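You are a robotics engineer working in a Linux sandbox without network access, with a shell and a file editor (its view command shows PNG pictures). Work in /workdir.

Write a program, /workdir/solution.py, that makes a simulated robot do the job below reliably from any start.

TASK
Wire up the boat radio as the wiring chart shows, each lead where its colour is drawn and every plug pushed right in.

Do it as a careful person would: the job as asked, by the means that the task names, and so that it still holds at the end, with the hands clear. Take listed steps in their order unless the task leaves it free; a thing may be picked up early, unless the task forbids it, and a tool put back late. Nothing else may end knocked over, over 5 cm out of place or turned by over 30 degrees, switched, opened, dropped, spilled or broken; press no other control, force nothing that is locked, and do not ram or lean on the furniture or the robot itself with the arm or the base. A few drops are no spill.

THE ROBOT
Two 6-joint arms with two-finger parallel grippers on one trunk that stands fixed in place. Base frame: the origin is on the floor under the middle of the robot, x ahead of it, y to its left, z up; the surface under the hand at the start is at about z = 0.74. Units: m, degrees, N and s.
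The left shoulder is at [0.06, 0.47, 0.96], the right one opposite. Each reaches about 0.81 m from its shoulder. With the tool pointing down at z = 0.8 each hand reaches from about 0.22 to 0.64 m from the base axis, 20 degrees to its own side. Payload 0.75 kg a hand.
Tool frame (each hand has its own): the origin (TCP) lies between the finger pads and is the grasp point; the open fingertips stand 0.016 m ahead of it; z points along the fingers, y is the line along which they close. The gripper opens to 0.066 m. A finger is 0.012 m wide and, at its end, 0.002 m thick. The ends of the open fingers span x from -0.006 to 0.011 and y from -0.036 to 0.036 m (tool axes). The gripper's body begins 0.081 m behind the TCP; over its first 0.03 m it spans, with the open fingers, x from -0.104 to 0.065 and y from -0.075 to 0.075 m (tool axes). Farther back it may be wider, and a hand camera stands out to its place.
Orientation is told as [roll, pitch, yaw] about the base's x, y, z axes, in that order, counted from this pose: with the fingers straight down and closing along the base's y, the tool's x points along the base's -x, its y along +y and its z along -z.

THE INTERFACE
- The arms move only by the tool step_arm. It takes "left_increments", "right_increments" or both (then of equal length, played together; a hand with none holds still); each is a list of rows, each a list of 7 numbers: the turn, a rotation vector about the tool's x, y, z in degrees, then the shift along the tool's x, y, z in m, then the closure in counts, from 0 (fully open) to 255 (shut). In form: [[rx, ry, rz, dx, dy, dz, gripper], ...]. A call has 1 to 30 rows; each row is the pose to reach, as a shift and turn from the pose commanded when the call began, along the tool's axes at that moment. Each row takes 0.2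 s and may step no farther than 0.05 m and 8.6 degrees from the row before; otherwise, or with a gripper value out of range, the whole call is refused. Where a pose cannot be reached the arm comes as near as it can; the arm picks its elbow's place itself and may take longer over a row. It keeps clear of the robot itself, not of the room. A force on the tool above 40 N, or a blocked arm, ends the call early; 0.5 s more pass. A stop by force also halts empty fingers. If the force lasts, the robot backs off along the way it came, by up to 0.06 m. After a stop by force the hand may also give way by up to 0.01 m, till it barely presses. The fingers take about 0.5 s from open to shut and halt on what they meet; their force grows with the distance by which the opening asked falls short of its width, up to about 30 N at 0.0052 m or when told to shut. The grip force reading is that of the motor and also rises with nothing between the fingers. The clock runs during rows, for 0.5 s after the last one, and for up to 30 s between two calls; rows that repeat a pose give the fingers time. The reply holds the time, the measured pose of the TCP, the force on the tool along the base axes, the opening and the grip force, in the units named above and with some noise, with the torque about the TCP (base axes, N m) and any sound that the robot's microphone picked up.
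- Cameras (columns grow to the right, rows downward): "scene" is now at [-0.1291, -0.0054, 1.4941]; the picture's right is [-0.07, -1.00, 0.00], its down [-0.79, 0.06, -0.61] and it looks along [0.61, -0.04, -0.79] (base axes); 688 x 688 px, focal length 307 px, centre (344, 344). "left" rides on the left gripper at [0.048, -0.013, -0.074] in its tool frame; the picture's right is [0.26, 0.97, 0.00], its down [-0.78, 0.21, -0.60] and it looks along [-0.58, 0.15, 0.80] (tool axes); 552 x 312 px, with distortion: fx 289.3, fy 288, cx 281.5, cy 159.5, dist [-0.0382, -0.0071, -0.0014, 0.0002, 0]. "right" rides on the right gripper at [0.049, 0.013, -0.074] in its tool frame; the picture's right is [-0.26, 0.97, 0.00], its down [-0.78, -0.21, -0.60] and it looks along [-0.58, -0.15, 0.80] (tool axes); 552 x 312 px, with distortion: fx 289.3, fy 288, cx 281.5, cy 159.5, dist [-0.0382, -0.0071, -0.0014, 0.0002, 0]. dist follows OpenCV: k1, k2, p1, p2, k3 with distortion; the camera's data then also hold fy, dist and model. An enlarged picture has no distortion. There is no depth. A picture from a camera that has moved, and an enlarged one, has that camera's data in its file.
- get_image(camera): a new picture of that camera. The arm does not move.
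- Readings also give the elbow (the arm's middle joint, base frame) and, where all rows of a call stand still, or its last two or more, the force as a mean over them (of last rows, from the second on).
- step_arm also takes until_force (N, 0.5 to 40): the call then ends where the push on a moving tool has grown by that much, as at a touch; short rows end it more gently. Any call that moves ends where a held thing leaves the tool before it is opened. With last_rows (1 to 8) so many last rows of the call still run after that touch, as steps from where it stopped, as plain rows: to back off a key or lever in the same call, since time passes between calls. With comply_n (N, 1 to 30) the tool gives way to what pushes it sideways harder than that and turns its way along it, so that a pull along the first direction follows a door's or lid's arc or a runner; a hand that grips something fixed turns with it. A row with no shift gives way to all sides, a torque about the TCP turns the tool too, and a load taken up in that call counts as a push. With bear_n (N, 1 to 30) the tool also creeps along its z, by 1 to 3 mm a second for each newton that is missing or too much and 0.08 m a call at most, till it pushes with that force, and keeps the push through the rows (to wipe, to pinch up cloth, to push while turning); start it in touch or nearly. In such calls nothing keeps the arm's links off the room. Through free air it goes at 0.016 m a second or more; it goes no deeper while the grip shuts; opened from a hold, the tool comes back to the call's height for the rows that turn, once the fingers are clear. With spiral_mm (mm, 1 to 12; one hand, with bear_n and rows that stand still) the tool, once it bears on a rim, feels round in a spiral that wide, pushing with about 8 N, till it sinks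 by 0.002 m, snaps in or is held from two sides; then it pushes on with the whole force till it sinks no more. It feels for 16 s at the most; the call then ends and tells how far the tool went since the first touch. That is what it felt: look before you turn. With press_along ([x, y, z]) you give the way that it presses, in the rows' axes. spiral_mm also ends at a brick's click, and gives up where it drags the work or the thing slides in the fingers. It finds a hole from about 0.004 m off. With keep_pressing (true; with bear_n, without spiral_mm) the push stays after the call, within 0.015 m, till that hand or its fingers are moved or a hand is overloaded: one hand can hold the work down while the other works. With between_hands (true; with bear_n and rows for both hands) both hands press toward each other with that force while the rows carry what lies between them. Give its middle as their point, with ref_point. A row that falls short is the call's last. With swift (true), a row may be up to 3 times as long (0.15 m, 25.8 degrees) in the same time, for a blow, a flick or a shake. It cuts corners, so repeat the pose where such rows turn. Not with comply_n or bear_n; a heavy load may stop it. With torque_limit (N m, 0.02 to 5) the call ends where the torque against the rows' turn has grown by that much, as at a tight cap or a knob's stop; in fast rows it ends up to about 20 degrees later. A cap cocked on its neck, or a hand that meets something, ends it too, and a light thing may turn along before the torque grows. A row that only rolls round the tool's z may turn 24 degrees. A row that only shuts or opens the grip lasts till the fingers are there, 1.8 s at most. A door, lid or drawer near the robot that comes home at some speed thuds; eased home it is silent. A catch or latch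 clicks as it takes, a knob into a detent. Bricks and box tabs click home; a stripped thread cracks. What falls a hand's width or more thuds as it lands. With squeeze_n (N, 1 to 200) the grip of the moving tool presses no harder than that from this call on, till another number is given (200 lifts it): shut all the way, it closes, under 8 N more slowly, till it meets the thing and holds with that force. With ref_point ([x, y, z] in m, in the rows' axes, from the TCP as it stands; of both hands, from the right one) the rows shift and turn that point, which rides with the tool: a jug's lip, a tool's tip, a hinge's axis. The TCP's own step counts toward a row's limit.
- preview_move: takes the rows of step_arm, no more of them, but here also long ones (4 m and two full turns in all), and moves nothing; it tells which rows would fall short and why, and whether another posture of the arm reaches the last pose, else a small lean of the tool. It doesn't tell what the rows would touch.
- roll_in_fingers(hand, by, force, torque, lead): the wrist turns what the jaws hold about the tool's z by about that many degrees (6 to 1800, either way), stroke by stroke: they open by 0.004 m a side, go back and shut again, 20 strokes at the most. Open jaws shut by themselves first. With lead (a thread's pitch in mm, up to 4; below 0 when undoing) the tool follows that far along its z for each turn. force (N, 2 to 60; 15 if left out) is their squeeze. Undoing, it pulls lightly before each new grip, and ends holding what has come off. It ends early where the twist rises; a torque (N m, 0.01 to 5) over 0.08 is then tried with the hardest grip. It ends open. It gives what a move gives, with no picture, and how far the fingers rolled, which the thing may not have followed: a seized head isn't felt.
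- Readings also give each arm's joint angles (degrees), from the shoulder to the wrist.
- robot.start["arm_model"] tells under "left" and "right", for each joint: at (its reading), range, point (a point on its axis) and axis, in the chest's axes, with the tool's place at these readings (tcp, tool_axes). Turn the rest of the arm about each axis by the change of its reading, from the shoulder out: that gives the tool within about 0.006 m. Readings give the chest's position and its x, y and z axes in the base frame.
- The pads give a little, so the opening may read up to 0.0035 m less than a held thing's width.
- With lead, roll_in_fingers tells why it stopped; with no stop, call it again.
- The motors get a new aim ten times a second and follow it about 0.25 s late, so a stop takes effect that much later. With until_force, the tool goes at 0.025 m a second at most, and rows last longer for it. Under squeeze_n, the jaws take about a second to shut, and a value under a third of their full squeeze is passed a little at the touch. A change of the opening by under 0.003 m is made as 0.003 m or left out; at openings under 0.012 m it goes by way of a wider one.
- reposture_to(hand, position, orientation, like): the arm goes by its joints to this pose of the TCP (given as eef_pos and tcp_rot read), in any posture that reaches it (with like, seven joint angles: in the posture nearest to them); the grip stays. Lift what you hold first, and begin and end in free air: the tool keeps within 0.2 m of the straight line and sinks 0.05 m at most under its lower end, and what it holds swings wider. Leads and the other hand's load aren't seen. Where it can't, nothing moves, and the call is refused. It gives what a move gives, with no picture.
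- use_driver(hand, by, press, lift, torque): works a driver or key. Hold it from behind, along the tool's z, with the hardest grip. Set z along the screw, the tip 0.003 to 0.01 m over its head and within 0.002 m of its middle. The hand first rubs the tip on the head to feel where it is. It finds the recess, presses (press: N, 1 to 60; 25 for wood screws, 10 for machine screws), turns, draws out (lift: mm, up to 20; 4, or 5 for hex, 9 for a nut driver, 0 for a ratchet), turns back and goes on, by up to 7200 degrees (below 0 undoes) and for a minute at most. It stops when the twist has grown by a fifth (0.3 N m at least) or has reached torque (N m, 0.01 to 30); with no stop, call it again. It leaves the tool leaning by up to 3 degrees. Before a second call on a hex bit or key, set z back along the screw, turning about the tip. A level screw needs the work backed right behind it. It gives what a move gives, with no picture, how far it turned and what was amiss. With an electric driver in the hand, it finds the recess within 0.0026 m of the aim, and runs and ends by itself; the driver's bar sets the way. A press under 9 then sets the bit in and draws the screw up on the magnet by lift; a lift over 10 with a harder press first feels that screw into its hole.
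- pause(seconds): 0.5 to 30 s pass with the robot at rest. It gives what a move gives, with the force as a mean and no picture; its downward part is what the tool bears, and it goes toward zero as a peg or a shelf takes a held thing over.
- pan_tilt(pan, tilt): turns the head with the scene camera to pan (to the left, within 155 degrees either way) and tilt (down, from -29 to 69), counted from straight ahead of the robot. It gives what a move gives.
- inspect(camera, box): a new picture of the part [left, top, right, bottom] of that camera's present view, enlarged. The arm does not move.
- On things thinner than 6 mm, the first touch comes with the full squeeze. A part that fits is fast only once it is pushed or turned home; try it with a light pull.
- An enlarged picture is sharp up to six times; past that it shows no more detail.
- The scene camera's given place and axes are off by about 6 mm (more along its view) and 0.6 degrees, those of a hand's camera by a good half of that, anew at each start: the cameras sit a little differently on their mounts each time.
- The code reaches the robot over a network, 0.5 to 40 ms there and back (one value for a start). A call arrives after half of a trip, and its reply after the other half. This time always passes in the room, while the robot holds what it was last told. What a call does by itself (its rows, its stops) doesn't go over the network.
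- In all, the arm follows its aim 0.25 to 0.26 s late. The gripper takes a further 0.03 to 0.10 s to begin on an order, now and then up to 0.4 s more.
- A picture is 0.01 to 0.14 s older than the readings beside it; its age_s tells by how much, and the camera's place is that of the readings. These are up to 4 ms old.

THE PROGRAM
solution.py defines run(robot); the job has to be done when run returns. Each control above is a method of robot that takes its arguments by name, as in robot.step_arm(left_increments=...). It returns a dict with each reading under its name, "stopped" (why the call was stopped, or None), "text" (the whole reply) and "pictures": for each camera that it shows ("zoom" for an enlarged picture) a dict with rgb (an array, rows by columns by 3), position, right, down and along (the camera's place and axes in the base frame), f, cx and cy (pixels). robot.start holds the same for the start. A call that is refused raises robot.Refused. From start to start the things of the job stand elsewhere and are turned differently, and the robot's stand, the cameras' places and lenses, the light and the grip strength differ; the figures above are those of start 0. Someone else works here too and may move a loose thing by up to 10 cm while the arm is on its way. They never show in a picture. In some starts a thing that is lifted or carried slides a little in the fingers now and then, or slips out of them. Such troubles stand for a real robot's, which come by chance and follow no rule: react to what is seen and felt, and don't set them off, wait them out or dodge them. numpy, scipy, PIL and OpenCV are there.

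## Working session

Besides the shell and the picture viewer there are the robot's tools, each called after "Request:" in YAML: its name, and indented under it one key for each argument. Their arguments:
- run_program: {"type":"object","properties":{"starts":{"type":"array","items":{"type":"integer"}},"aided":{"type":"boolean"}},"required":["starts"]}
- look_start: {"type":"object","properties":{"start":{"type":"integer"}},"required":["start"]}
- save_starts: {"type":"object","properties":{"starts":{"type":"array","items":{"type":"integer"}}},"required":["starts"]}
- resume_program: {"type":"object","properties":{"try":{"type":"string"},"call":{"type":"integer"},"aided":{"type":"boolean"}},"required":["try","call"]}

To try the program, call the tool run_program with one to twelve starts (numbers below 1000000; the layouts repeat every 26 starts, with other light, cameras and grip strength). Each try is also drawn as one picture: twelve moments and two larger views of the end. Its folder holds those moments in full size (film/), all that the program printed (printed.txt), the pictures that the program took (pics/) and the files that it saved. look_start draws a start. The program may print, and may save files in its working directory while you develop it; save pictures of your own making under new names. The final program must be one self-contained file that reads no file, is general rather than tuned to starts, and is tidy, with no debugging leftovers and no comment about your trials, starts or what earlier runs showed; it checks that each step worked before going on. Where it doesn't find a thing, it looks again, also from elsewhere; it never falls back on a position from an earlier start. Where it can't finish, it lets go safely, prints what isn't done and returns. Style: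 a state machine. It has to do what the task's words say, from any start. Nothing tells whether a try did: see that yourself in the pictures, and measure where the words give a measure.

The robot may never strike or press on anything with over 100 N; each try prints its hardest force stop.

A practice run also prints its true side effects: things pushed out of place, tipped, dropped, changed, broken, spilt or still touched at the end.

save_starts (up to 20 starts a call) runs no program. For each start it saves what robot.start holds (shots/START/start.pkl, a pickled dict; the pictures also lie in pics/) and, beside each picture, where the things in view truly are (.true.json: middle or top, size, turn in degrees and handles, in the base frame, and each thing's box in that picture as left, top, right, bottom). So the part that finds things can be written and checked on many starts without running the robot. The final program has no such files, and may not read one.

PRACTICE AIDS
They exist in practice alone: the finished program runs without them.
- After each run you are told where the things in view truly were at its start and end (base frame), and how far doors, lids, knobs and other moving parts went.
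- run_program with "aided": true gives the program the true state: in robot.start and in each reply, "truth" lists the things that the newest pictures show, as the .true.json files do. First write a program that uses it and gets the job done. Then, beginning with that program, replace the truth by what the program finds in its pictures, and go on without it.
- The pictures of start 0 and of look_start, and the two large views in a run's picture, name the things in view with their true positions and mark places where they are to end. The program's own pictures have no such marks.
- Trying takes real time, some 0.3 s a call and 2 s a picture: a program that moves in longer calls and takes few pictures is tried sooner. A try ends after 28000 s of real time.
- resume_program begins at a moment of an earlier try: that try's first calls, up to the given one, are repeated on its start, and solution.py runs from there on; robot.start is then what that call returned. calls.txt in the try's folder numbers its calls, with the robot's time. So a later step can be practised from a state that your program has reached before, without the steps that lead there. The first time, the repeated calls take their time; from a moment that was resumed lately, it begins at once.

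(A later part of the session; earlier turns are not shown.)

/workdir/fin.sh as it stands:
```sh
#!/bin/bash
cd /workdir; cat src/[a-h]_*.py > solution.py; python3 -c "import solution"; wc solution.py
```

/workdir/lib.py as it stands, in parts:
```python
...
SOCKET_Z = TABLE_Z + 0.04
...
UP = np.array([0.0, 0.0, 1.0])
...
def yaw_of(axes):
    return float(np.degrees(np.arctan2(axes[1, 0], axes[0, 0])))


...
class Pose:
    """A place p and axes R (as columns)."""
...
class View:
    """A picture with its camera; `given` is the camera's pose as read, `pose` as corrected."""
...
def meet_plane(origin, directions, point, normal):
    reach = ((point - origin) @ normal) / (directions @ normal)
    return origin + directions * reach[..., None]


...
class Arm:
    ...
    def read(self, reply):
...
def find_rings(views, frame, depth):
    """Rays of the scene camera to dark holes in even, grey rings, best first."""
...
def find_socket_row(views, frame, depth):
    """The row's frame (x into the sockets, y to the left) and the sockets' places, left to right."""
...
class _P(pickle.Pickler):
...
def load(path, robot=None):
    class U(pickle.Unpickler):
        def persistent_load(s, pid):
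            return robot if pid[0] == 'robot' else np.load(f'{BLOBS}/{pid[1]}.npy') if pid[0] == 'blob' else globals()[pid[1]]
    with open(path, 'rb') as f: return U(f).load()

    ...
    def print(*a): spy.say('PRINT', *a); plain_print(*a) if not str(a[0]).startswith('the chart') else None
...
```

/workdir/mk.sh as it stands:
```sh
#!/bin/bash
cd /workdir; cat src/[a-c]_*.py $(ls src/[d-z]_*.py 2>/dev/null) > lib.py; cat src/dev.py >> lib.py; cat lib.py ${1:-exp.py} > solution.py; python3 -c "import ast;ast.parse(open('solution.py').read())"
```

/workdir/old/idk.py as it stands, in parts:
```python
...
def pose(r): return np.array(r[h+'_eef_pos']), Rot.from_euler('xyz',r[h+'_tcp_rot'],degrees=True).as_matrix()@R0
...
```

```bash
cd /workdir && cat src/a_base.py && cat src/b_arm.py
```

```text
"""Wires the boat radio: reads the chart, then plugs in the five leads one plug at a time.

Lengths are in metres and angles in degrees unless a name says otherwise. A plug's frame has its
origin in the middle of the plug's body and its x along the pin.
"""
import itertools
from collections import Counter
from contextlib import suppress
from dataclasses import dataclass, replace
from functools import partial

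import cv2
import numpy as np
from scipy.ndimage import map_coordinates, median_filter
from scipy.optimize import least_squares
from scipy.spatial.transform import Rotation

TABLE_Z = 0.74
SOCKET_Z = TABLE_Z + 0.04
SOCKETS = 10
SIDES = {"left": 1.0, "right": -1.0}
DOWN = np.diag([-1.0, 1.0, -1.0])
UP = np.array([0.0, 0.0, 1.0])
OPEN_WIDTH = 0.0665
MOUNT_DOUBT = np.array([0.0025, 0.0025, 0.005, 0.35, 0.35, 0.35])


# ---------------------------------------------------------------- geometry

def turn(vector):
    """Rotation matrix of a rotation vector in degrees."""
    return cv2.Rodrigues(np.radians(np.asarray(vector, float)))[0]


def turn_of(matrix):
    """Rotation vector, in degrees, of a rotation matrix."""
    return Rotation.from_matrix(matrix).as_rotvec(degrees=True)


def heading(yaw):
    return turn([0, 0, yaw])


def yaw_of(axes):
    return float(np.degrees(np.arctan2(axes[1, 0], axes[0, 0])))


def wrap(angle):
    return (angle + 180.0) % 360.0 - 180.0


def apart(a, b):
    """The level distance between two points."""
    return float(np.hypot(*(a - b)[:2]))


def hand_axes(yaw, pitch, roll=0.0):
    """Tool axes for fingers that lean forward by pitch, rolled about the level direction yaw."""
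    return heading(yaw) @ turn([roll, 0, 0]) @ turn([0, -pitch, 0]) @ DOWN


class Pose:
    """A place p and axes R (as columns)."""

    def __init__(self, p, R):
        self.p, self.R = np.asarray(p, float), np.asarray(R, float)

    def __matmul__(self, other):
        return Pose(self.p + self.R @ other.p, self.R @ other.R)

    def inverse(self):
        return Pose(-self.R.T @ self.p, self.R.T)

    def apply(self, points):
        return np.asarray(points, float) @ self.R.T + self.p

    def local(self, points):
        return (np.asarray(points, float) - self.p) @ self.R

    def shifted(self, shift):
        return Pose(self.p + shift, self.R)

    def ahead(self, x, y=0.0, z=0.0):
        return Pose(self.apply([x, y, z]), self.R)

    def rolled(self, angle):
        return Pose(self.p, self.R @ turn([angle, 0, 0]))

    def nudged(self, change):
        """Moved by change[:3] and turned by change[3:], both along its own axes."""
        return self @ Pose(change[:3], turn(change[3:]))


class View:
    """A picture with its camera; `given` is the camera's pose as read, `pose` as corrected."""

    def __init__(self, picture):
        self.rgb = np.ascontiguousarray(picture["rgb"], dtype=np.uint8)
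        axes = np.array([picture["right"], picture["down"], picture["along"]], float).T
        self.given = self.pose = Pose(picture["position"], Rotation.from_matrix(axes).as_matrix())
        self.focal = np.array([picture["f"], picture.get("fy", picture["f"])], float)
        self.centre = np.array([picture["cx"], picture["cy"]], float) - 0.5
        self.dist = np.array(picture.get("dist", np.zeros(5)), float)

    def project(self, points, pose=None):
        local = (pose or self.pose).local(points)
        flat = local[..., :2] / np.maximum(local[..., 2:], 1e-3)
        if self.dist.any():
            k1, k2, p1, p2 = self.dist[:4]
            x, y = flat[..., 0], flat[..., 1]
            r2 = np.minimum(x * x + y * y, 2.0)
            gain = 1 + k1 * r2 + k2 * r2 * r2
            flat = np.stack([x * gain + 2 * p1 * x * y + p2 * (r2 + 2 * x * x),
                             y * gain + p1 * (r2 + 2 * y * y) + 2 * p2 * x * y], -1)
        return self.centre + self.focal * flat

    def holds(self, pixels, margin=1):
        height, width = self.rgb.shape[:2]
        return ((pixels >= margin) & (pixels <= np.array([width, height]) - 1 - margin)).all(-1)

    def sample(self, grid):
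        """The colours at a 2-D grid of points, and which of the points are in the picture."""
        pixels = self.project(grid).astype(np.float32)
        return cv2.remap(self.rgb, pixels, None, cv2.INTER_LINEAR), self.holds(pixels)


def mosaic(views, grid):
    """Several pictures laid on one grid of points, each point from the picture it is deepest in."""
    image = np.zeros(grid.shape, np.uint8)
    best = np.zeros(grid.shape[:2], np.float32)
    for view in views:
        colours, seen = view.sample(grid)
        pixels = view.project(grid)
        inside = np.minimum(pixels, np.array(view.rgb.shape[1::-1]) - pixels).min(-1) * seen
        image[inside > best] = colours[inside > best]
        best = np.maximum(best, inside)
    return image, best > 0


def meet_plane(origin, directions, point, normal):
    reach = ((point - origin) @ normal) / (directions @ normal)
    return origin + directions * reach[..., None]


class Trouble(Exception):
    """A step did not work; the message says which."""


# ---------------------------------------------------------------- arms

class Arm:
    """One arm, steered in joint space so that friction and the joints' zero errors are made up for.

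    `q` holds the true joint angles: the readings plus `offset`, which the calibration finds.
    """

    JOINTS = [0, 1, 3, 4, 5, 6]
    STIFFNESS = np.array([75.0, 265.0, 250.0, 70.0, 150.0, 20.0])   # N m per radian
    FRICTION = np.array([0.18, 0.85, 0.55, 0.32, 0.32, 0.35])       # lag of a moving joint
    WAIST_TORQUE = 9.0                                              # N m; under more, the arm counts as blocked

    FINGER_EDGES = np.array([[[0.0120, 0.0440, -0.003], [0.0080, 0.0352, 0.0168]],     # of an open finger
                             [[0.0090, 0.0335, 0.0163], [-0.0018, 0.0334, 0.0167]],
                             [[-0.0018, 0.0334, 0.0167], [-0.0053, 0.0340, 0.0028]]])

    def __init__(self, robot, side):
        self.robot, self.side, self.sign = robot, side, SIDES[side]
        model = robot.start["arm_model"][side]
        chest = np.array(robot.start["chest position"])
        self.zero = np.array(model["at"])[self.JOINTS]
        self.limits = np.array(model["range"])[self.JOINTS]
        self.points = np.array(model["point"])[self.JOINTS] + chest
        axes = np.array(model["axis"])[self.JOINTS]
        self.axes = axes / np.linalg.norm(axes, axis=1, keepdims=True)
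        self.rest = Pose(np.array(model["tcp"]) + chest,
                         Rotation.from_matrix(np.array(model["tool_axes"]).T).as_matrix())
        self.links = np.linalg.norm(np.diff(self.points[[1, 2, 4]], axis=0), axis=1)
        self.offset = np.zeros(6)
        self.mount_error = self.finger_error = np.zeros(6)
        self.closure = 0
        self.lag = np.stack([np.zeros(6), self.FRICTION], 1)        # per joint: sag, friction
        self.lag_cov = np.tile(np.diag([0.3, 0.12]) ** 2, (6, 1, 1))
        self.read(robot.start)
        self.aim = self.reading.copy()
        self.mount = self.forward(self.reading).inverse() @ View(robot.start["pictures"][side]).given

    # ------------------------------------------------ kinematics

    def forward(self, q, jacobian=False):
        R, shift, axes, points = np.eye(3), np.zeros(3), [], []
        for axis, point, angle in zip(self.axes, self.points, np.radians(q - self.zero)):
            axes.append(R @ axis)
            points.append(R @ point + shift)
            R = R @ cv2.Rodrigues(axis * angle)[0]
            shift = points[-1] - R @ point
        tool = Pose(shift, R) @ self.rest
        if not jacobian:
            return tool
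        axes = np.array(axes)
        return tool, np.vstack([np.cross(axes, tool.p - np.array(points)).T, axes.T])

    def inverse(self, pose, seed):
        """Joint angles near seed for a tool pose, or None."""
        q = np.array(seed, float)
        for _ in range(50):
            tool, J = self.forward(q, True)
            miss = np.r_[pose.p - tool.p, cv2.Rodrigues(pose.R @ tool.R.T)[0].ravel()]
            if np.abs(miss).max() < 2e-5:
                return q
            step = np.degrees(np.linalg.solve(J.T @ J + 1e-6 * np.eye(6), J.T @ miss))
            q += step * min(1.0, 25.0 / np.abs(step).max())
        return None

    def to_wrist(self, pose):
        return pose.p - np.linalg.norm(self.rest.p - self.points[4]) * pose.R[:, 2] - self.points[1]

    def stretch(self, pose):
        """The share of the arm's full length that a tool pose takes."""
        return np.linalg.norm(self.to_wrist(pose)) / self.links.sum()

    def posture(self, pose):
        """The joint angles for a tool pose with the elbow up and the wrist bent down, or None."""
        if not 0.27 < self.stretch(pose) < 0.988:
            return None
        upper, fore = self.links
        out = self.to_wrist(pose)
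        span = np.linalg.norm(out)

        def slope(v):
            return np.degrees(np.arctan2(v[2], np.hypot(v[0], v[1])))

        def signed(a, b, axis):
            a, b = a - axis * (a @ axis), b - axis * (b @ axis)
            return np.degrees(np.arctan2(np.cross(a, b) @ axis, a @ b))

        rest_upper, rest_fore = self.points[2] - self.points[1], self.points[4] - self.points[2]
        level = np.cross(self.axes[1], UP)
        rest_rise = [np.degrees(np.arctan2(v[2], v @ level)) for v in (rest_upper, rest_fore)]
        rise = slope(out) + np.degrees(np.arccos((upper ** 2 + span ** 2 - fore ** 2) / (2 * upper * span)))
        fall = slope(out) - np.degrees(np.arccos((fore ** 2 + span ** 2 - upper ** 2) / (2 * fore * span)))
        q = self.zero.copy()
        q[0] += signed(level, out, self.axes[0])
        q[1] += rest_rise[0] - rise
        q[2] += rest_rise[1] - fall - (rest_rise[0] - rise)
        for joint, column in ((3, 2), (4, 2), (5, 0)):
            tool, J = self.forward(q, True)
            q[joint] = wrap(q[joint] + signed(tool.R[:, column], pose.R[:, column], J[3:, joint]))
        q = self.inverse(pose, q)
        if q is None:
            return None
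        q[3:] = wrap(q[3:] if wrap(q[4]) > 0 else q[3:] * [1, -1, 1] + [180, 0, 180])
        return q if self.leeway(q) > 2 and q[4] > 5 else None

    def leeway(self, q):
        """How far the joints are from the ends of their ranges."""
        return min((q - self.limits[:, 0]).min(), (self.limits[:, 1] - q).min())

    def awkwardness(self, q):
        """Grows as a joint nears its end, the wrist comes straight or the forearm and the hand are rolled far."""
        if q is None or self.leeway(q) < 5.5 or q[4] < 12 or abs(q[3]) > 125:
            return np.inf
        return max(0.0, 20 - q[4]) / 6 + max(0.0, abs(q[3]) - 80) / 30 + max(0.0, abs(q[5]) - 135) / 20

    # ------------------------------------------------ readings

    def read(self, reply):
        side = self.side
        place = np.array(reply[side + "_eef_pos"])
        axes = Rotation.from_euler("xyz", reply[side + "_tcp_rot"], degrees=True).as_matrix() @ DOWN
        coarse = np.array(reply[side + "_joint angles"])[self.JOINTS]
        self.reading = self.refine(coarse, Pose(place, axes), 0.06)
        self.width = float(reply[side + "_gripper_width"])
        self.force = np.array(reply.get(side + "_mean force", reply[side + "_contact_force"]), float)

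    def refine(self, coarse, pose, angle_noise):
        """Joint readings are rounded; the tool's pose tells the rest."""
        tool, J = self.forward(coarse, True)
        system = np.vstack([np.radians(J[:3]) / 1e-4, J[3:] / angle_noise, np.eye(6) / 0.06])
        miss = np.r_[(pose.p - tool.p) / 1e-4, turn_of(pose.R @ tool.R.T) / angle_noise, np.zeros(6)]
        return coarse + np.linalg.lstsq(system, miss, rcond=None)[0]

    @property
    def q(self):
        return self.reading + self.offset

    @property
    def tool(self):
        return self.forward(self.q)

    def camera_at(self, reading, offset=None, mount_error=None):
        offset = self.offset if offset is None else offset
        mount_error = self.mount_error if mount_error is None else mount_error
        return (self.forward(reading + offset) @ self.mount).nudged(mount_error)

    def look(self, box=None):
        """A picture from the hand's camera, with the camera's and the tool's true poses."""
        if box is None:
            view = View(self.robot.get_image(camera=self.side)["pictures"][self.side])
        else:
            view = View(self.robot.inspect(camera=self.side, box=box)["pictures"]["zoom"])
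        view.reading = self.reading = self.refine(self.reading, view.given @ self.mount.inverse(), 0.03)
        view.pose, view.tool = self.camera_at(view.reading), self.tool
        return view

    def find_fingers(self, views):
        """Finds where the camera sits on the hand from the outline of the open, black fingers."""
        bright = np.zeros(views[0].rgb.shape[:2], bool)
        for view in views:
            level = cv2.GaussianBlur(view.rgb.max(-1).astype(np.float32), (0, 0), 0.7)
            bright |= level > (np.median(level[:90, 150:400]) + np.percentile(level, 20)) / 2
        parts = cv2.connectedComponents(bright.astype(np.uint8))[1]
        beyond = (parts == np.bincount(parts[:40].ravel(), minlength=2)[1:].argmax() + 1).astype(np.uint8)
        gap = cv2.distanceTransform(beyond, cv2.DIST_L2, 5) - cv2.distanceTransform(1 - beyond, cv2.DIST_L2, 5)
        gap = cv2.GaussianBlur(gap - 0.5 * np.sign(gap), (0, 0), 0.8).astype(float)
        part = np.linspace(0.12, 0.88, 7)[:, None, None]
        points = (self.FINGER_EDGES[:, 0] * (1 - part) + self.FINGER_EDGES[:, 1] * part).reshape(-1, 3)
        points = np.vstack([points, points * [1, -1, 1]])

        def misses(x):
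            pixels = views[0].project(points, self.mount.nudged(x * MOUNT_DOUBT))
            return map_coordinates(gap, pixels.T[::-1], order=1, mode="nearest")

        x = np.zeros(6)
        for softness in (4.0, 1.0):
            x = least_squares(lambda y: np.r_[misses(y), 0.5 * y], x, loss="soft_l1", f_scale=softness).x
        if np.mean(np.abs(misses(x)) < 1.0) < 0.8 or np.abs(x).max() > 5:
            return False
        self.mount_error = self.finger_error = x * MOUNT_DOUBT
        return True

    def finger_misses(self, mount_error):
        """By what angles, in radians, a camera error puts the fingertips off where they were seen."""
        tips = np.vstack([self.FINGER_EDGES[1], self.FINGER_EDGES[1] * [1, -1, 1]])
        seen, guessed = (self.mount.nudged(error).local(tips) for error in (self.finger_error, mount_error))
        return (seen[:, :2] / seen[:, 2:] - guessed[:, :2] / guessed[:, 2:]).ravel()

    # ------------------------------------------------ motion

    def send(self, aims):
        """Plays motor aims (joint angles as read), one a row; returns the last reply."""
        for first in range(0, len(aims), 30):
            origin = self.forward(self.aim).inverse()
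            steps = [origin @ self.forward(aim) for aim in aims[first:first + 30]]
            rows = [[*map(float, turn_of(s.R)), *map(float, s.p), int(self.closure)] for s in steps]
            reply = self.robot.step_arm(**{self.side + "_increments": rows})
            self.read(reply)
            if "out of reach" in reply["text"]:
                reply["stopped"] = reply["stopped"] or "a pose is out of reach"
            if reply["stopped"]:
                self.aim = self.reading.copy()
                self.lag[:, 0] = 0.0
                self.lag_cov[:, 0, 0] += 1.0
                break
            self.aim = np.array(aims[first:first + 30][-1])
        return reply

    def spaced(self, aims):
        """The same way with rows put in wherever a step would be too long."""
        result, before = [], self.aim
        for aim in aims:
            step = self.forward(before).inverse() @ self.forward(aim)
            count = int(max(np.linalg.norm(step.p) / 0.04, np.linalg.norm(turn_of(step.R)) / 7.0)) + 1
            result += [before + (aim - before) * (i + 1) / count for i in range(count)]
            before = aim
        return result

    def line(self, goal, speed, easing):
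        """Joint angles along a straight way of the tool point to goal, easing off over so many rows at both ends."""
        start = self.q
        a, b = self.forward(start), self.forward(goal)
        work = max(np.linalg.norm(b.p - a.p) / speed, np.linalg.norm(turn_of(a.R.T @ b.R)) / 6.0,
                   np.abs(goal - start).max() / 9.0)
        pace = np.convolve(np.r_[0.5, np.ones(max(0, int(np.ceil(work - 1.4)))), 0.6, 0.25, 0.06], np.ones(easing))
        way = []
        for part in np.cumsum(pace) / pace.sum():
            q = start + (goal - start) * part
            for _ in range(3):
                tool, J = self.forward(q, True)
                A = J[:3, :3]
                q[:3] += np.degrees(np.linalg.solve(A.T @ A + 1e-4 * np.eye(3),
                                                    A.T @ (a.p + (b.p - a.p) * part - tool.p)))
            way.append(q)
        return way

    def follow(self, way, push=None):
        """Goes along true joint angles; each joint's aim leads by its lag, and by what push needs."""
        sag, friction = self.lag.T
        lead = np.clip(self.aim - self.reading - sag, -friction, friction) * 0.6
        anchor, sense, aims = self.q, np.zeros(6), []
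        for i, q in enumerate(way):
            ahead = way[min(i + 1, len(way) - 1)] if i else way[min(2, len(way) - 1)]
            moving = np.abs(ahead - anchor) > 0.05
            sense = np.where(moving, np.sign(ahead - anchor), sense)
            anchor = np.where(np.abs(q - anchor) > 0.05, q, anchor)
            aim = q - self.offset + sag + np.where(sense != 0, sense * friction, lead)
            if push is not None:
                aim = aim + np.degrees(self.forward(q, True)[1][:3].T @ push[i] / self.STIFFNESS)
            aims.append(aim)
        before = self.reading
        reply = self.send(self.spaced(aims))
        if not reply["stopped"] and push is None:
            self.learn(np.where((self.reading - before) * sense > 0.1, sense, 0.0), sense)
        return reply

    def learn(self, moved, asked):
        """Kalman update of each joint's sag and friction from how far it rests behind its aim."""
        self.lag_cov += np.diag([0.06, 0.015]) ** 2
        for j, behind in enumerate(self.aim - self.reading):
            H = np.array([1.0, asked[j]])
            surprise = behind - H @ self.lag[j]
            if (moved[j] or surprise * asked[j] > 0) and abs(surprise) < 2.0:
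                gain = self.lag_cov[j] @ H / (H @ self.lag_cov[j] @ H + 0.1 ** 2)
                self.lag[j] += gain * surprise
                self.lag_cov[j] -= np.outer(gain, H @ self.lag_cov[j])
        self.lag[:, 1] = np.clip(self.lag[:, 1], 0.4 * self.FRICTION, 2.0 * self.FRICTION)

    def move(self, pose, speed=0.035, within=None, easing=1):
        """Takes the tool straight to a pose; with `within`, it goes on until it is that near."""
        goal = self.posture(pose)
        if goal is None:
            raise Trouble(f"the {self.side} arm cannot reach {pose.p.round(3)}")
        for _ in range(4):
            reply = self.follow(self.line(goal, speed, easing))
            if reply["stopped"]:
                raise Trouble(f"the {self.side} arm was stopped: {reply['stopped']}")
            if within is None or np.linalg.norm(self.tool.p - pose.p) < within:
                break

    def press(self, poses, pushes):
        """Aims at one pose after the other, each a short way on, while pushing with a force for each."""
        way = [self.q]
        for pose in poses:
            q = self.inverse(pose, way[-1])
            way.append(way[-1] if q is None or np.abs(q - way[-1]).max() > 30 else q)
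        return self.follow(way[1:], push=np.asarray(pushes))

    def ask_jaws(self, opening):
        """The jaws go to this width with the next move; a width of 0 shuts them."""
        self.closure = int(round(255 * np.clip(1 - opening / OPEN_WIDTH, 0, 1)))

    def set_jaws(self, opening):
        """Lets the arm come to rest, then moves the jaws alone."""
        rest = self.reading + self.lag[:, 0]
        if np.abs(self.aim - rest).max() > 2.0:
            self.send(self.spaced([self.aim + (rest - self.aim) * part for part in (0.25, 0.5, 0.75, 1.0)]))
        self.ask_jaws(opening)
        return self.send(self.spaced([rest]) + [rest] * 2)
```

```bash
cd /workdir && python3 -c "
import cv2,numpy as np
a=[cv2.resize(cv2.imread(f'runs/041_start23/pics/{n:03d}_zoom.png'),(480,480)) for n in (13,14,15,16)]
b=[cv2.resize(cv2.imread(f'runs/041_start23/pics/{n:03d}_zoom.png'),(480,480)) for n in (47,48,49,50)]
cv2.imwrite('v/s23.png',np.vstack([np.hstack(a),np.hstack(b)]))
"
```

```text
(no output)
```

View /workdir/v/s23.png

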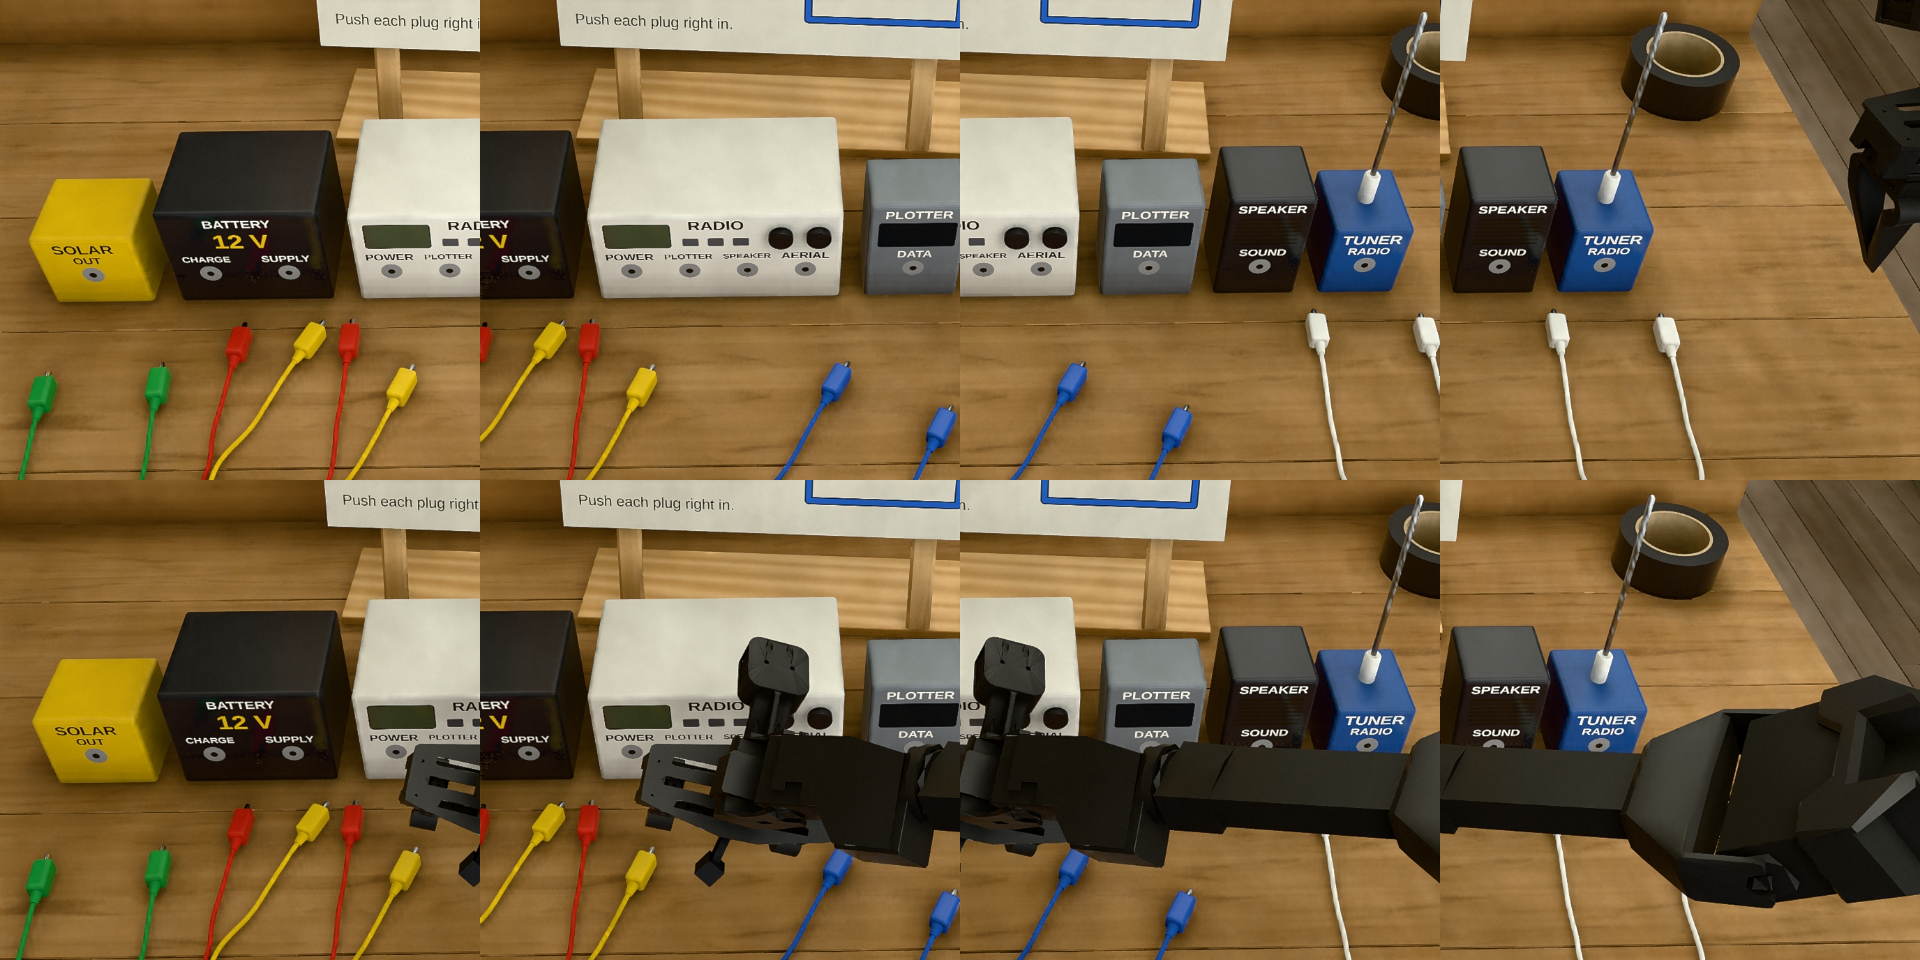

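```bash
cd /workdir && ./mk.sh && cat > t39.py <<'E'
import sys,glob,json; sys.path.insert(0,'.')
from lib import *
np.set_printoptions(precision=4,suppress=True,linewidth=160)
def pic(path):
    d=json.load(open(path+'.json')); d['rgb']=cv2.imread(path+'.png')[...,::-1]; return d
views=[View(pic(f'runs/041_start23/pics/{n:03d}_zoom')) for n in (13,14,15,16)]
f0=Pose([0.53, 0, SOCKET_Z], np.eye(3))
print(meet_plane(views[0].pose.p, find_rings(views,f0,0.12), SOCKET_Z*UP, UP))
frame,row=find_socket_row(views,f0,0.12); print(frame.p,yaw_of(frame.R)); print(row)
print(meet_plane(views[0].pose.p, find_rings(views,frame,0.025), SOCKET_Z*UP, UP))
frame,row=find_socket_row(views,frame,0.025); print(frame.p,yaw_of(frame.R)); print(row)
E
python3 t39.py; ./fin.sh
```

```text
[[ 0.5247 -0.2201  0.78  ]
 [ 0.5261 -0.3156  0.78  ]
 [ 0.5232 -0.1196  0.78  ]
 [ 0.5169  0.2973  0.78  ]
 [ 0.5154  0.4027  0.78  ]
 [ 0.518   0.227   0.78  ]
 [ 0.5217 -0.0221  0.78  ]
 [ 0.5194  0.1346  0.78  ]
 [ 0.5201  0.0824  0.78  ]
 [ 0.5209  0.0302  0.78  ]
 [ 0.4585  0.2553  0.78  ]]
[0.5214 0.     0.78  ] 0.8578938851929332
[[ 0.5154  0.4027  0.78  ]
 [ 0.5169  0.2973  0.78  ]
 [ 0.518   0.227   0.78  ]
 [ 0.5194  0.1346  0.78  ]
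 [ 0.5201  0.0824  0.78  ]
 [ 0.5209  0.0302  0.78  ]
 [ 0.5217 -0.0221  0.78  ]
 [ 0.5232 -0.1196  0.78  ]
 [ 0.5247 -0.2201  0.78  ]
 [ 0.5261 -0.3156  0.78  ]]
[[ 0.5232 -0.1196  0.78  ]
 [ 0.5247 -0.2201  0.78  ]
 [ 0.5262 -0.3156  0.78  ]
 [ 0.5169  0.2973  0.78  ]
 [ 0.5217 -0.0221  0.78  ]
 [ 0.5154  0.4027  0.78  ]
 [ 0.5193  0.1346  0.78  ]
 [ 0.518   0.227   0.78  ]
 [ 0.5209  0.0302  0.78  ]
 [ 0.5202  0.0825  0.78  ]]
[0.5214 0.     0.78  ] 0.8622826023197379
[[ 0.5154  0.4027  0.78  ]
 [ 0.5169  0.2973  0.78  ]
 [ 0.518   0.227   0.78  ]
 [ 0.5193  0.1346  0.78  ]
 [ 0.5202  0.0825  0.78  ]
 [ 0.5209  0.0302  0.78  ]
 [ 0.5217 -0.0221  0.78  ]
 [ 0.5232 -0.1196  0.78  ]
 [ 0.5247 -0.2201  0.78  ]
 [ 0.5262 -0.3156  0.78  ]]
 1870 11640 97366 solution.py
```

```bash
cd /workdir && ls shots; ls shots/$(ls shots | head -1) shots/$(ls shots | head -1)/pics; python3 - <<'E'
import json,glob
f=sorted(glob.glob('/workdir/shots/*/pics/*scene*.true.json'))[0]
print(f); print(open(f).read()[:2500])
E
```

```text
0
1
10
11
12
13
14
15
16
17
18
19
2
3
4
5
6
7
8
9
shots/0:
pics
start.pkl

shots/0/pics:
000_left.json
000_left.png
000_left.true.json
000_right.json
000_right.png
000_right.true.json
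000_scene.json
000_scene.png
000_scene.true.json
/workdir/shots/0/pics/000_scene.true.json
{"time_s": 0.0, "things": [{"name": "yellow radio lead", "centre": [0.356, -0.187, 0.751], "corners": [[0.304, -0.154, 0.758], [0.321, -0.237, 0.745], [0.451, -0.218, 0.748], [0.428, -0.125, 0.748]], "top_z": 0.765, "box": [375, 336, 421, 380]}, {"name": "yellow radio plug", "centre": [0.45, -0.119, 0.748], "size": [0.016, 0.016, 0.05], "yaw": -76.0, "tilt": 90, "foot_top_z": [0.74, 0.756], "box": [368, 332, 376, 344]}, {"name": "yellow radio plug", "centre": [0.473, -0.212, 0.748], "size": [0.016, 0.016, 0.05], "yaw": -76.0, "tilt": 90, "foot_top_z": [0.74, 0.756], "box": [397, 325, 405, 337]}, {"name": "red radio lead", "centre": [0.321, 0.059, 0.743], "corners": [[0.259, 0.053, 0.742], [0.37, -0.027, 0.748], [0.421, 0.054, 0.748], [0.289, 0.117, 0.742]], "top_z": 0.748, "box": [293, 349, 345, 399]}, {"name": "red radio plug", "centre": [0.44, 0.043, 0.748], "size": [0.016, 0.016, 0.05], "yaw": -122.0, "tilt": 90, "foot_top_z": [0.74, 0.756], "box": [315, 337, 325, 350]}, {"name": "red radio plug", "centre": [0.39, -0.039, 0.748], "size": [0.016, 0.016, 0.05], "yaw": -122.0, "tilt": 90, "foot_top_z": [0.74, 0.756], "box": [343, 349, 352, 361]}, {"name": "green radio lead", "centre": [0.363, 0.349, 0.743], "corners": [[0.303, 0.325, 0.742], [0.439, 0.284, 0.748], [0.459, 0.378, 0.748], [0.317, 0.395, 0.742]], "top_z": 0.748, "box": [193, 345, 241, 393]}, {"name": "green radio plug", "centre": [0.481, 0.373, 0.748], "size": [0.016, 0.016, 0.05], "yaw": -102.0, "tilt": 90, "foot_top_z": [0.74, 0.756], "box": [209, 332, 218, 345]}, {"name": "green radio plug", "centre": [0.461, 0.279, 0.748], "size": [0.016, 0.016, 0.05], "yaw": -102.0, "tilt": 90, "foot_top_z": [0.74, 0.756], "box":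 [239, 336, 248, 349]}, {"name": "white radio lead", "centre": [0.365, -0.393, 0.743], "corners": [[0.301, -0.405, 0.742], [0.427, -0.471, 0.748], [0.464, -0.383, 0.748], [0.329, -0.338, 0.742]], "top_z": 0.748, "box": [449, 330, 487, 376]}, {"name": "white radio plug", "centre": [0.485, -0.392, 0.748], "size": [0.016, 0.016, 0.05], "yaw": -113.0, "tilt": 90, "foot_top_z": [0.74, 0.756], "box": [453, 319, 459, 330]}, {"name": "white radio plug", "centre": [0.448, -0.48, 0.748], "size": [0.016, 0.016, 0.05], "yaw": -113.0, "tilt": 90, "foot_top_z": [0.74, 0.756], "box": [484, 326, 491, 338]}, {"name": "blue radio lead", "centre": [0.261, -0.165, 0.743], "corners": [[0.197, -0.188, 0.742], [0.343, -0.222, 0.748], [0.352, -0.126, 0.748], [0.22, -0.123, 0.742]], "top_z": 0.748, "box"
```

```bash
cd /workdir && cat src/g_plan.py
```

```text
# ---------------------------------------------------------------- what to do next

PLUGGING_LEANS = (30, 25, 35, 20)           # of the fingers from the vertical, toward the pin
DEVICE_TOP = TABLE_Z + 0.128
HOIST_Z = TABLE_Z + CORD_LENGTH + 0.09
STAND_OFF, APPROACH_RISE = 0.09, 0.028
HAND_POINTS = np.array([[x, side * y, z] for side in (-1, 1) for x, y, z in (
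    (-0.104, 0.028, -0.09), (-0.104, 0.0, -0.09), (-0.104, 0.028, -0.14), (-0.104, 0.0, -0.14), (-0.05, 0.028, -0.095),
    (-0.022, 0.075, -0.065), (0.022, 0.075, -0.065), (-0.022, 0.075, -0.1), (0.065, 0.025, -0.07),
    (-0.016, 0.042, -0.04), (0.022, 0.042, -0.04), (-0.002, 0.018, 0.016), (0.011, 0.018, 0.016))])


def grip_on_plug(lean, backward=False):
    """The tool's pose in the plug's frame, the fingers' lowest corner a little above the plug's underside."""
    axes = hand_axes(180 if backward else 0, lean)
    corner = axes @ [0.011, 0, 0.016]
    return Pose([-corner[0] - 0.005 * (-1 if backward else 1), 0, -0.0065 - corner[2]], axes)


def hover_over(tool):
    """From here the hand's camera sees the plug that the tool will take, beyond the fingertips."""
    return tool.ahead(0.0, 0, -0.036)


def trailing(other, place):
    """How a plug comes to lie at a place when its cord runs to the plug `other`."""
    away = place - other.apply([-0.15, 0, 0])
    return Pose(place, heading(0.72 * np.degrees(np.arctan2(away[1], away[0]))))


def outside(polygon, point):
    """How far a point is outside a level polygon; below zero it is inside."""
    return -cv2.pointPolygonTest(polygon, (float(point[0]), float(point[1])), True)


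def cheapest(options):
    """Of tuples that begin with their cost, the cheapest."""
    return min(options, key=lambda option: option[0])


@dataclass
class Move:
    """One plug to be taken by one arm with one grip, and put into a socket or else down on a spot.

    With a `tail`, the whole lead is lifted clear on the way and its other plug is let down at that place.
    With `by_cord`, `plug` is a place on the cord, by which the lead is drawn into the open.
    """
    cost: float
    colour: str
    plug: Pose
    arm: Arm
    grip: Pose
    landing: float = 0.0
    socket: int = None
    spot: Pose = None
    tail: np.ndarray = None
    in_socket: bool = False
    by_cord: bool = False


class Planner:
    """Chooses the next move. A lead is drawn out from the others before it is plugged in, and is finished
    before the next is begun, so that no two cords hook."""

    def __init__(self, arms, panel, wiring):
        self.arms, self.panel, self.wiring = arms, panel, wiring
        self.failures, self.laid, self.relays = [], [], Counter()
        self.ends = panel.frame.local(panel.sockets[[0, -1]])[:, 1]
        self.entries = {(arm, k, lean): self.way_in(arm, k, grip_on_plug(lean))[0] + abs(lean - 30) / 25
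                        for arm in arms.values() for k in range(SOCKETS) for lean in PLUGGING_LEANS}
        self.bights = {colour: np.float32(cord_between(*map(self.seat, self.sockets_of(colour)))[:, :2])
                       for colour in COLOURS}
        self.grid = panel.frame.apply([[x, y, PLUG_Z - SOCKET_Z] for x in np.arange(-0.23, -0.08, 0.02)
                                       for y in np.arange(self.ends[1] - 0.08, self.ends[0] + 0.15, 0.025)])

    def seat(self, socket):
        """The pose of a plug that is right in."""
        return Pose(self.panel.sockets[socket], self.panel.frame.R).ahead(-PLUG_HALF[0])

    def sockets_of(self, colour):
        return [k for k in range(SOCKETS) if self.wiring[k] == colour]

    # ------------------------------------------------ what the arms can do

    def is_clear(self, tool):
        """Whether the hand keeps off the table, the devices, the aerial on the last one and the wall."""
        x, y, z = (self.panel.frame.local(tool.apply(HAND_POINTS)) + SOCKET_Z * UP).T
        first, last = self.ends
        front = np.where(z > SOCKET_Z + 0.02, -0.014, -0.003)
        in_row = (x > front) & (z < DEVICE_TOP) & (y < first + 0.06) & (y > last - 0.045)
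        at_aerial = (x > 0.024) & (np.abs(y - last) < 0.025)
        return not (in_row | at_aerial | (y > first + 0.25) | (z < TABLE_Z)).any()

    def strain(self, arm, *tools):
        """How awkward the worst of these tool poses is; infinite if one is out of reach or not clear."""
        worst = 0.0
        for tool in tools:
            if np.isinf(worst) or not self.is_clear(tool) or arm.stretch(tool) > 0.975:
                return np.inf
            worst = max(worst, arm.awkwardness(arm.posture(tool)) + max(0.0, arm.stretch(tool) - 0.95) * 30)
        return worst

    def strain_to_take(self, arm, tool):
        return self.strain(arm, tool, hover_over(tool))

    def way_in(self, arm, socket, grip):
        """The least strain for putting a plug held so into a socket, and the plug's roll for it."""
        best = np.inf, 0
        if self.panel.sockets[socket][1] * arm.sign > -0.05:
            for roll in sorted(range(-30, 31, 6), key=abs):
                plug = self.seat(socket).rolled(roll)
                if abs(roll) / 25 < best[0]:
                    approach = plug.ahead(-STAND_OFF).shifted(APPROACH_RISE * UP)
                    strain = self.strain(arm, plug.ahead(0.001) @ grip, approach @ grip)
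                    best = cheapest([best, (strain + abs(roll) / 25, roll)])
        return best

    def way_down(self, arm, spot, grip):
        """The least strain for laying a plug held so on a spot, and the plug's pose for it."""
        poses = [(abs(yaw) / 70, Pose(spot.p, heading(yaw) @ spot.R)) for yaw in (0, -30, 30, -60, 60)]
        return cheapest((cost + self.strain_to_take(arm, pose @ grip), pose) for cost, pose in poses)

    def way_up(self, arm, place):
        """The least strain for letting a lead hang over a place, and the tool's pose for it."""
        outward = np.degrees(np.arctan2(*(place - arm.points[1])[1::-1]))
        best = np.inf, None
        for extra, share, lean in ((0.0, 0.0, 60), (0.1, 0.0, 45), (0.2, 0.3, 68), (0.4, 0.6, 78)):
            if extra < best[0]:
                yaw = share * outward
                tool = Pose([*place[:2], HOIST_Z] + heading(yaw) @ [0.045, 0, 0], hand_axes(yaw, lean))
                best = cheapest([best, (extra + self.strain(arm, tool), tool)])
        return best

    def hoist_pose(self, table, move):
        """A tool pose that lifts a lead from over its middle, but does not drag its other plug under a hanging cord."""
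        other = self.other_end(table, move.colour, move.plug).p

        def cost(place):
            dragged = np.linspace(other, place, 7)[1:]
            nearness = [max(0.0, 0.06 - outside(self.bights[name], point)) for name in table.begun for point in dragged]
            return apart(place, (other + move.plug.p) / 2) + 2 * (sum(nearness) + self.toward_edge(place))

        for strain, tool in (self.way_up(move.arm, place) for place in sorted(self.grid, key=cost)):
            if strain < 1.5:
                return tool
        raise Trouble(f"the {move.arm.side} arm cannot lift a lead high enough")

    def onward(self, spot, sockets, limit):
        """The least strain for taking a plug from a spot into one of these sockets; infinite if over limit."""
        best = np.inf
        for arm, lean in itertools.product(self.arms.values(), PLUGGING_LEANS):
            entry = min(self.entries[arm, k, lean] for k in sockets)
            if entry < min(best, limit):
                best = min(best, entry + self.strain_to_take(arm, spot @ grip_on_plug(lean)))
        return best

    # ------------------------------------------------ the table

    def toward_edge(self, places):
        """How far places lie within the strip along the table's front edge."""
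        return np.maximum(0.0, -0.19 - self.panel.frame.local(places)[..., 0])

    def places(self, table, colour, keep_off=None):
        """Places on the table, each with a cost for being near another lead or near the table's edge.

        `keep_off` adds, for some colours, a cost for being where that lead will hang when it is plugged in.
        """
        room = table.lookup(table.room(colour), self.grid)
        costs = 5 * np.clip((0.06 - room) / 0.05, 0, 1) + 25 * self.toward_edge(self.grid)
        for other, cost in (keep_off or {}).items():
            costs += cost * np.clip([(0.05 - outside(self.bights[other], place)) / 0.025 for place in self.grid], 0, 1)
        return list(zip(costs, self.grid))

    def draping(self, table, colour, place, other):
        """The cost of a plug at a place being tipped up as its cord runs over a hanging one to the plug `other`."""
        way = other.apply([-0.08, 0, 0]) - place
        neck = place + np.outer((0.05, 0.09), way) / max(np.linalg.norm(way), 0.09)
        hanging = [self.bights[name] for name in table.begun - {colour}]
        return 1.5 * sum(any(outside(bight, point) < 0.005 for bight in hanging) for point in neck)

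    def other_end(self, table, colour, plug):
        ends = [self.seat(k) for k in self.sockets_of(colour) if k in table.gaps]
        return (ends + [other for other in table.plugs_of(colour) if other is not plug] + [plug])[0]

    def access(self, table, colour, plug):
        """The cost of getting the fingers round a plug, and where along it they best come down."""
        taken = {along: table.obstruction(plug, along) for along in (0.0, -0.008, 0.008, -0.016, 0.016, -0.024, 0.024)
                 if self.panel.frame.local(plug.apply([along, 0, 0]))[0] < -0.02}
        landing = min(taken, key=lambda along: taken[along] + abs(along) * 4, default=0.0)
        cost = 8 * taken.get(0.0, 0.0) + 12 * taken.get(landing, 0.0) + 12 * table.cover(colour, plug)
        return cost + 4 * table.is_pinned(colour, plug), landing

    def barring(self, colour, later):
        """The cost of a lead's cord hanging across sockets that later leads need; a taut one hangs high."""
        first, last = self.sockets_of(colour)
        taut = max(0.0, apart(*self.panel.sockets[[first, last]]) - 0.2)
        return 12 * taut * sum(self.wiring[k] in later for k in range(first + 1, last))

    def in_the_way(self, table, colour):
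        """The leads, not yet begun, with a plug that would end up under or behind this one's cord."""
        return {other for other, plug in table.loose if other != colour and other not in table.begun
                and min(outside(self.bights[colour], plug.apply([x, 0, 0])) for x in (0.01, -0.03)) < 0.015}

    def order(self, table):
        """The unfinished leads, the best to do next first: those on top and with few others in their way."""
        leads = {self.wiring[k] for k in range(SOCKETS) if k not in table.gaps}
        on_top = {colour: table.lying_on(colour) for colour in leads}
        in_the_way = {colour: self.in_the_way(table, colour) for colour in leads}

        def outlook(first, waiting):
            later = waiting - {first}
            return (2.0 * len((on_top[first] | in_the_way[first]) & later) + len(on_top[first] & later)
                    + self.barring(first, later) + min((outlook(colour, later) for colour in later), default=0.0))

        def cost(colour):
            access = min([self.access(table, colour, plug)[0] for plug in table.plugs_of(colour)] + [8.0])
            failures = sum(move.colour == colour for move in self.failures)
            return access + outlook(colour, leads) - 30 * (colour in table.begun) + failures ** 2 / 2

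        return sorted(sorted(leads), key=cost)

    # ------------------------------------------------ moves

    def choose(self, table):
        """The best next move, or None if there is none."""
        for colour in self.order(table):
            if move := self.best_move(table, colour):
                return move if colour in table.begun or move.by_cord else self.make_way(table, move) or move
        return None

    def make_way(self, table, move):
        """A move that first lays aside a lead that lies on this one or in its way, the topmost first; or None."""
        def movable(colours):
            return sorted(colour for colour in colours - table.begun if self.relays[colour] < 2)

        blockers = table.lying_on(move.colour)
        if move.socket is not None:
            blockers |= self.in_the_way(table, move.colour)
        for blocker in movable(blockers):
            pile = [blocker]
            while above := movable(table.lying_on(pile[-1]) - set(pile)):
                pile.append(above[0])
            if aside := self.best_move(table, pile[-1], make_way_for=move.colour):
                return aside
        return None

    def best_move(self, table, colour, make_way_for=None):
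        """The cheapest move that gets on with a lead, or that lays it aside for another; None if there is none."""
        keep_off = {other: 4.0 if other == make_way_for else 1.0 for other in set(COLOURS) - {colour}}
        ways = [] if make_way_for else [(self.to_socket, 0.0)]
        ways.append((partial(self.to_spot, keep_off=keep_off), 3.0 + 1.5 * self.relays[colour]))
        best, limit = None, 20.0 if make_way_for else 60.0
        for (way, extra), plug in itertools.product(ways, table.plugs_of(colour)):
            access, landing = self.access(table, colour, plug)
            if move := way(table, colour, plug, limit - access - extra):
                best = replace(move, cost=move.cost + access + extra, landing=landing)
                limit = best.cost
        return self.by_cord(table, colour, limit, keep_off) or best

    def grasp(self, colour, plug, arm, grip, extra):
        """The move that takes a plug so; it costs the more, the more often much the same move has failed."""
        setbacks = sum(1.0 + 2.0 * (np.allclose(old.grip.R, grip.R) and old.arm is arm) for old in self.failures
                       if old.colour == colour and apart(old.plug.p, plug.p) < 0.02)
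        return Move(self.strain_to_take(arm, plug @ grip) + setbacks + extra, colour, plug, arm, grip)

    def tail_for(self, table, move, places, held, side, sockets=()):
        """The cost and the place for letting a lead's hanging plug down to one side of where the held one goes."""
        options = [(cost + 12 * abs(apart(place, held.p) - 0.29) + self.draping(table, move.colour, place, held), place)
                   for cost, place in places if 0.2 < apart(place, held.p) < 0.35 and (place - held.p)[1] * side > 0.12]
        best = np.inf, None
        for cost, place in sorted(options, key=lambda option: option[0]):
            if cost < best[0] and (cost := cost + self.way_up(move.arm, place)[0]) < best[0]:
                cost += min(self.onward(trailing(held, place), sockets, best[0] - cost), 6.0) if sockets else 0.0
                best = cheapest([best, (cost, place)])
        return best

    def to_socket(self, table, colour, plug, limit):
        """The cheapest move under limit that takes a plug straight into a socket, or None."""
        free = [k for k in self.sockets_of(colour) if k not in table.gaps]
        best = None
        for arm, socket in itertools.product(self.arms.values(), free):
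            moves = [self.grasp(colour, plug, arm, grip_on_plug(lean), self.entries[arm, socket, lean])
                     for lean in PLUGGING_LEANS if self.entries[arm, socket, lean] < limit]
            move = min(moves, key=lambda move: move.cost, default=None)
            if move and move.cost < limit and len(free) == 2:
                other = sum(free) - socket
                cost, move.tail = self.tail_for(table, move, self.places(table, colour), self.seat(socket),
                                                np.sign(socket - other), [other])
                move.cost += cost
            if move and move.cost < limit:
                best, limit = replace(move, socket=socket), move.cost
        return best

    def spots(self, table, colour, plug, places, lifted=False):
        """Poses for a plug to wait at, turned as its cord will turn it; with costs, the cheapest first."""
        other = self.other_end(table, colour, plug)
        sockets = [self.seat(k).p for k in self.sockets_of(colour) if k not in table.gaps]
        found = []
        for cost, place in places:
            cost += 3 * min((apart(place, socket) for socket in sockets), default=0.0)
            if lifted:
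                found += [(cost, Pose(place, heading(yaw))) for yaw in (-55, 55)]
            elif apart(place, other.p) < CORD_LENGTH - 0.03:
                cramped = np.clip((0.14 - apart(place, other.apply([-0.15, 0, 0]))) / 0.08, 0, 1)
                cost += 3 * cramped + self.draping(table, colour, place, other) + apart(place, plug.p)
                found.append((cost, trailing(other, place)))
        return sorted(found, key=lambda option: option[0])

    def to_spot(self, table, colour, plug, limit, keep_off):
        """The cheapest move under limit that lays a plug where an arm can take it into a socket, or None."""
        free = [k for k in self.sockets_of(colour) if k not in table.gaps]
        grips = [(grip_on_plug(lean), abs(lean - 20) / 40) for lean in (40, 30, 20, 15, 10, 5, 0)]
        if len(free) < 2:
            grips += [(grip_on_plug(lean, True), 0.8) for lean in (25, 10, 0)]
        takes = [self.grasp(colour, plug, arm, *grip) for arm in self.arms.values() for grip in grips if limit > 0]
        takes = sorted((take for take in takes if take.cost < limit), key=lambda take: take.cost)
        best, places = None, self.places(table, colour, keep_off if len(free) == 2 else None)
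        for cost, spot in self.spots(table, colour, plug, places, len(free) == 2) if takes else []:
            if cost + takes[0].cost > limit:
                break
            cost += 3 * (apart(spot.p, plug.p) < 0.05)
            cost += sum(old.colour == colour and apart(old.spot.p, spot.p) < 0.06 for old in self.laid)
            cost += self.onward(spot, free, limit - cost - takes[0].cost)
            for take in (take for take in takes if cost + take.cost < limit):
                strain, laid = self.way_down(take.arm, spot, take.grip)
                move = replace(take, cost=cost + take.cost + strain, spot=laid)
                if move.cost < limit and len(free) == 2:
                    tail_cost, move.tail = self.tail_for(table, move, places, spot, -np.sign(yaw_of(spot.R)))
                    move.cost += 0.8 * tail_cost
                if move.cost < limit:
                    best, limit = move, move.cost
        return best

    def by_cord(self, table, colour, limit, keep_off):
        """The cheapest move under limit that draws a lead by its cord, for plugs out of sight or reach; or None."""
        extra, best = 11.0 + 2.0 * self.relays[colour], None
        if extra > limit or self.relays[colour] > 7:
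            return None
        seats = [self.seat(k).p for k in self.sockets_of(colour) if k in table.gaps]
        holds = [hold for hold in table.along_cord(colour) if all(apart(hold.p, seat) > 0.12 for seat in seats)]
        places = [(cost + 20 * abs(self.panel.frame.local(place)[0] + 0.16), place)
                  for cost, place in self.places(table, colour, None if seats else keep_off)]
        for hold, backward, arm, lean in itertools.product(holds, (False, True), self.arms.values(), (10, 30)):
            slack = min([apart(hold.p, plug.p) for plug in table.plugs_of(colour)]
                        or [CORD_LENGTH - apart(hold.p, seat) for seat in seats] or [0.0])
            take = self.grasp(colour, hold, arm, grip_on_plug(lean, backward), extra + 12 * slack)
            if take.cost < limit:
                options = [(cost + 20 * abs(apart(place, hold.p) - 0.12), place) for cost, place in places
                           if all(apart(place, seat) < apart(hold.p, seat) + 0.03 for seat in seats)]
                for cost, place in sorted(options, key=lambda option: option[0])[:8]:
                    if take.cost + cost < limit:
                        strain, laid = self.way_down(arm, Pose(place, hold.R), take.grip)
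                        if take.cost + cost + strain < limit:
                            best = replace(take, cost=take.cost + cost + strain, spot=laid, by_cord=True)
                            limit = best.cost
        return best

    def reseat(self, socket, gap):
        """The move that takes hold of a plug in its socket to push it home, or None."""
        plug = self.seat(socket).ahead(-max(gap, 0.0))
        colour = self.wiring[socket]
        moves = [self.grasp(colour, plug, arm, grip_on_plug(lean), abs(lean - 30) / 25 - arm.sign * plug.p[1])
                 for arm in self.arms.values() for lean in range(10, 50, 5)]
        best = min(moves, key=lambda move: move.cost)
        return replace(best, socket=socket, in_socket=True) if np.isfinite(best.cost) else None
```

Request:
save_starts:
  starts: [20,21,22,23,24,25,49,75,52023,52049]

```text
shots/20: start.pkl, pics/000_scene.true.json, pics/000_right.true.json, pics/000_left.true.json
shots/21: start.pkl, pics/000_scene.true.json, pics/000_right.true.json, pics/000_left.true.json
shots/22: start.pkl, pics/000_scene.true.json, pics/000_right.true.json, pics/000_left.true.json
shots/23: start.pkl, pics/000_scene.true.json, pics/000_right.true.json, pics/000_left.true.json
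shots/24: start.pkl, pics/000_scene.true.json, pics/000_right.true.json, pics/000_left.true.json
shots/25: start.pkl, pics/000_scene.true.json, pics/000_right.true.json, pics/000_left.true.json
shots/49: start.pkl, pics/000_scene.true.json, pics/000_right.true.json, pics/000_left.true.json
shots/75: start.pkl, pics/000_scene.true.json, pics/000_right.true.json, pics/000_left.true.json
shots/52023: start.pkl, pics/000_scene.true.json, pics/000_right.true.json, pics/000_left.true.json
shots/52049: start.pkl, pics/000_scene.true.json, pics/000_right.true.json, pics/000_left.true.json
```

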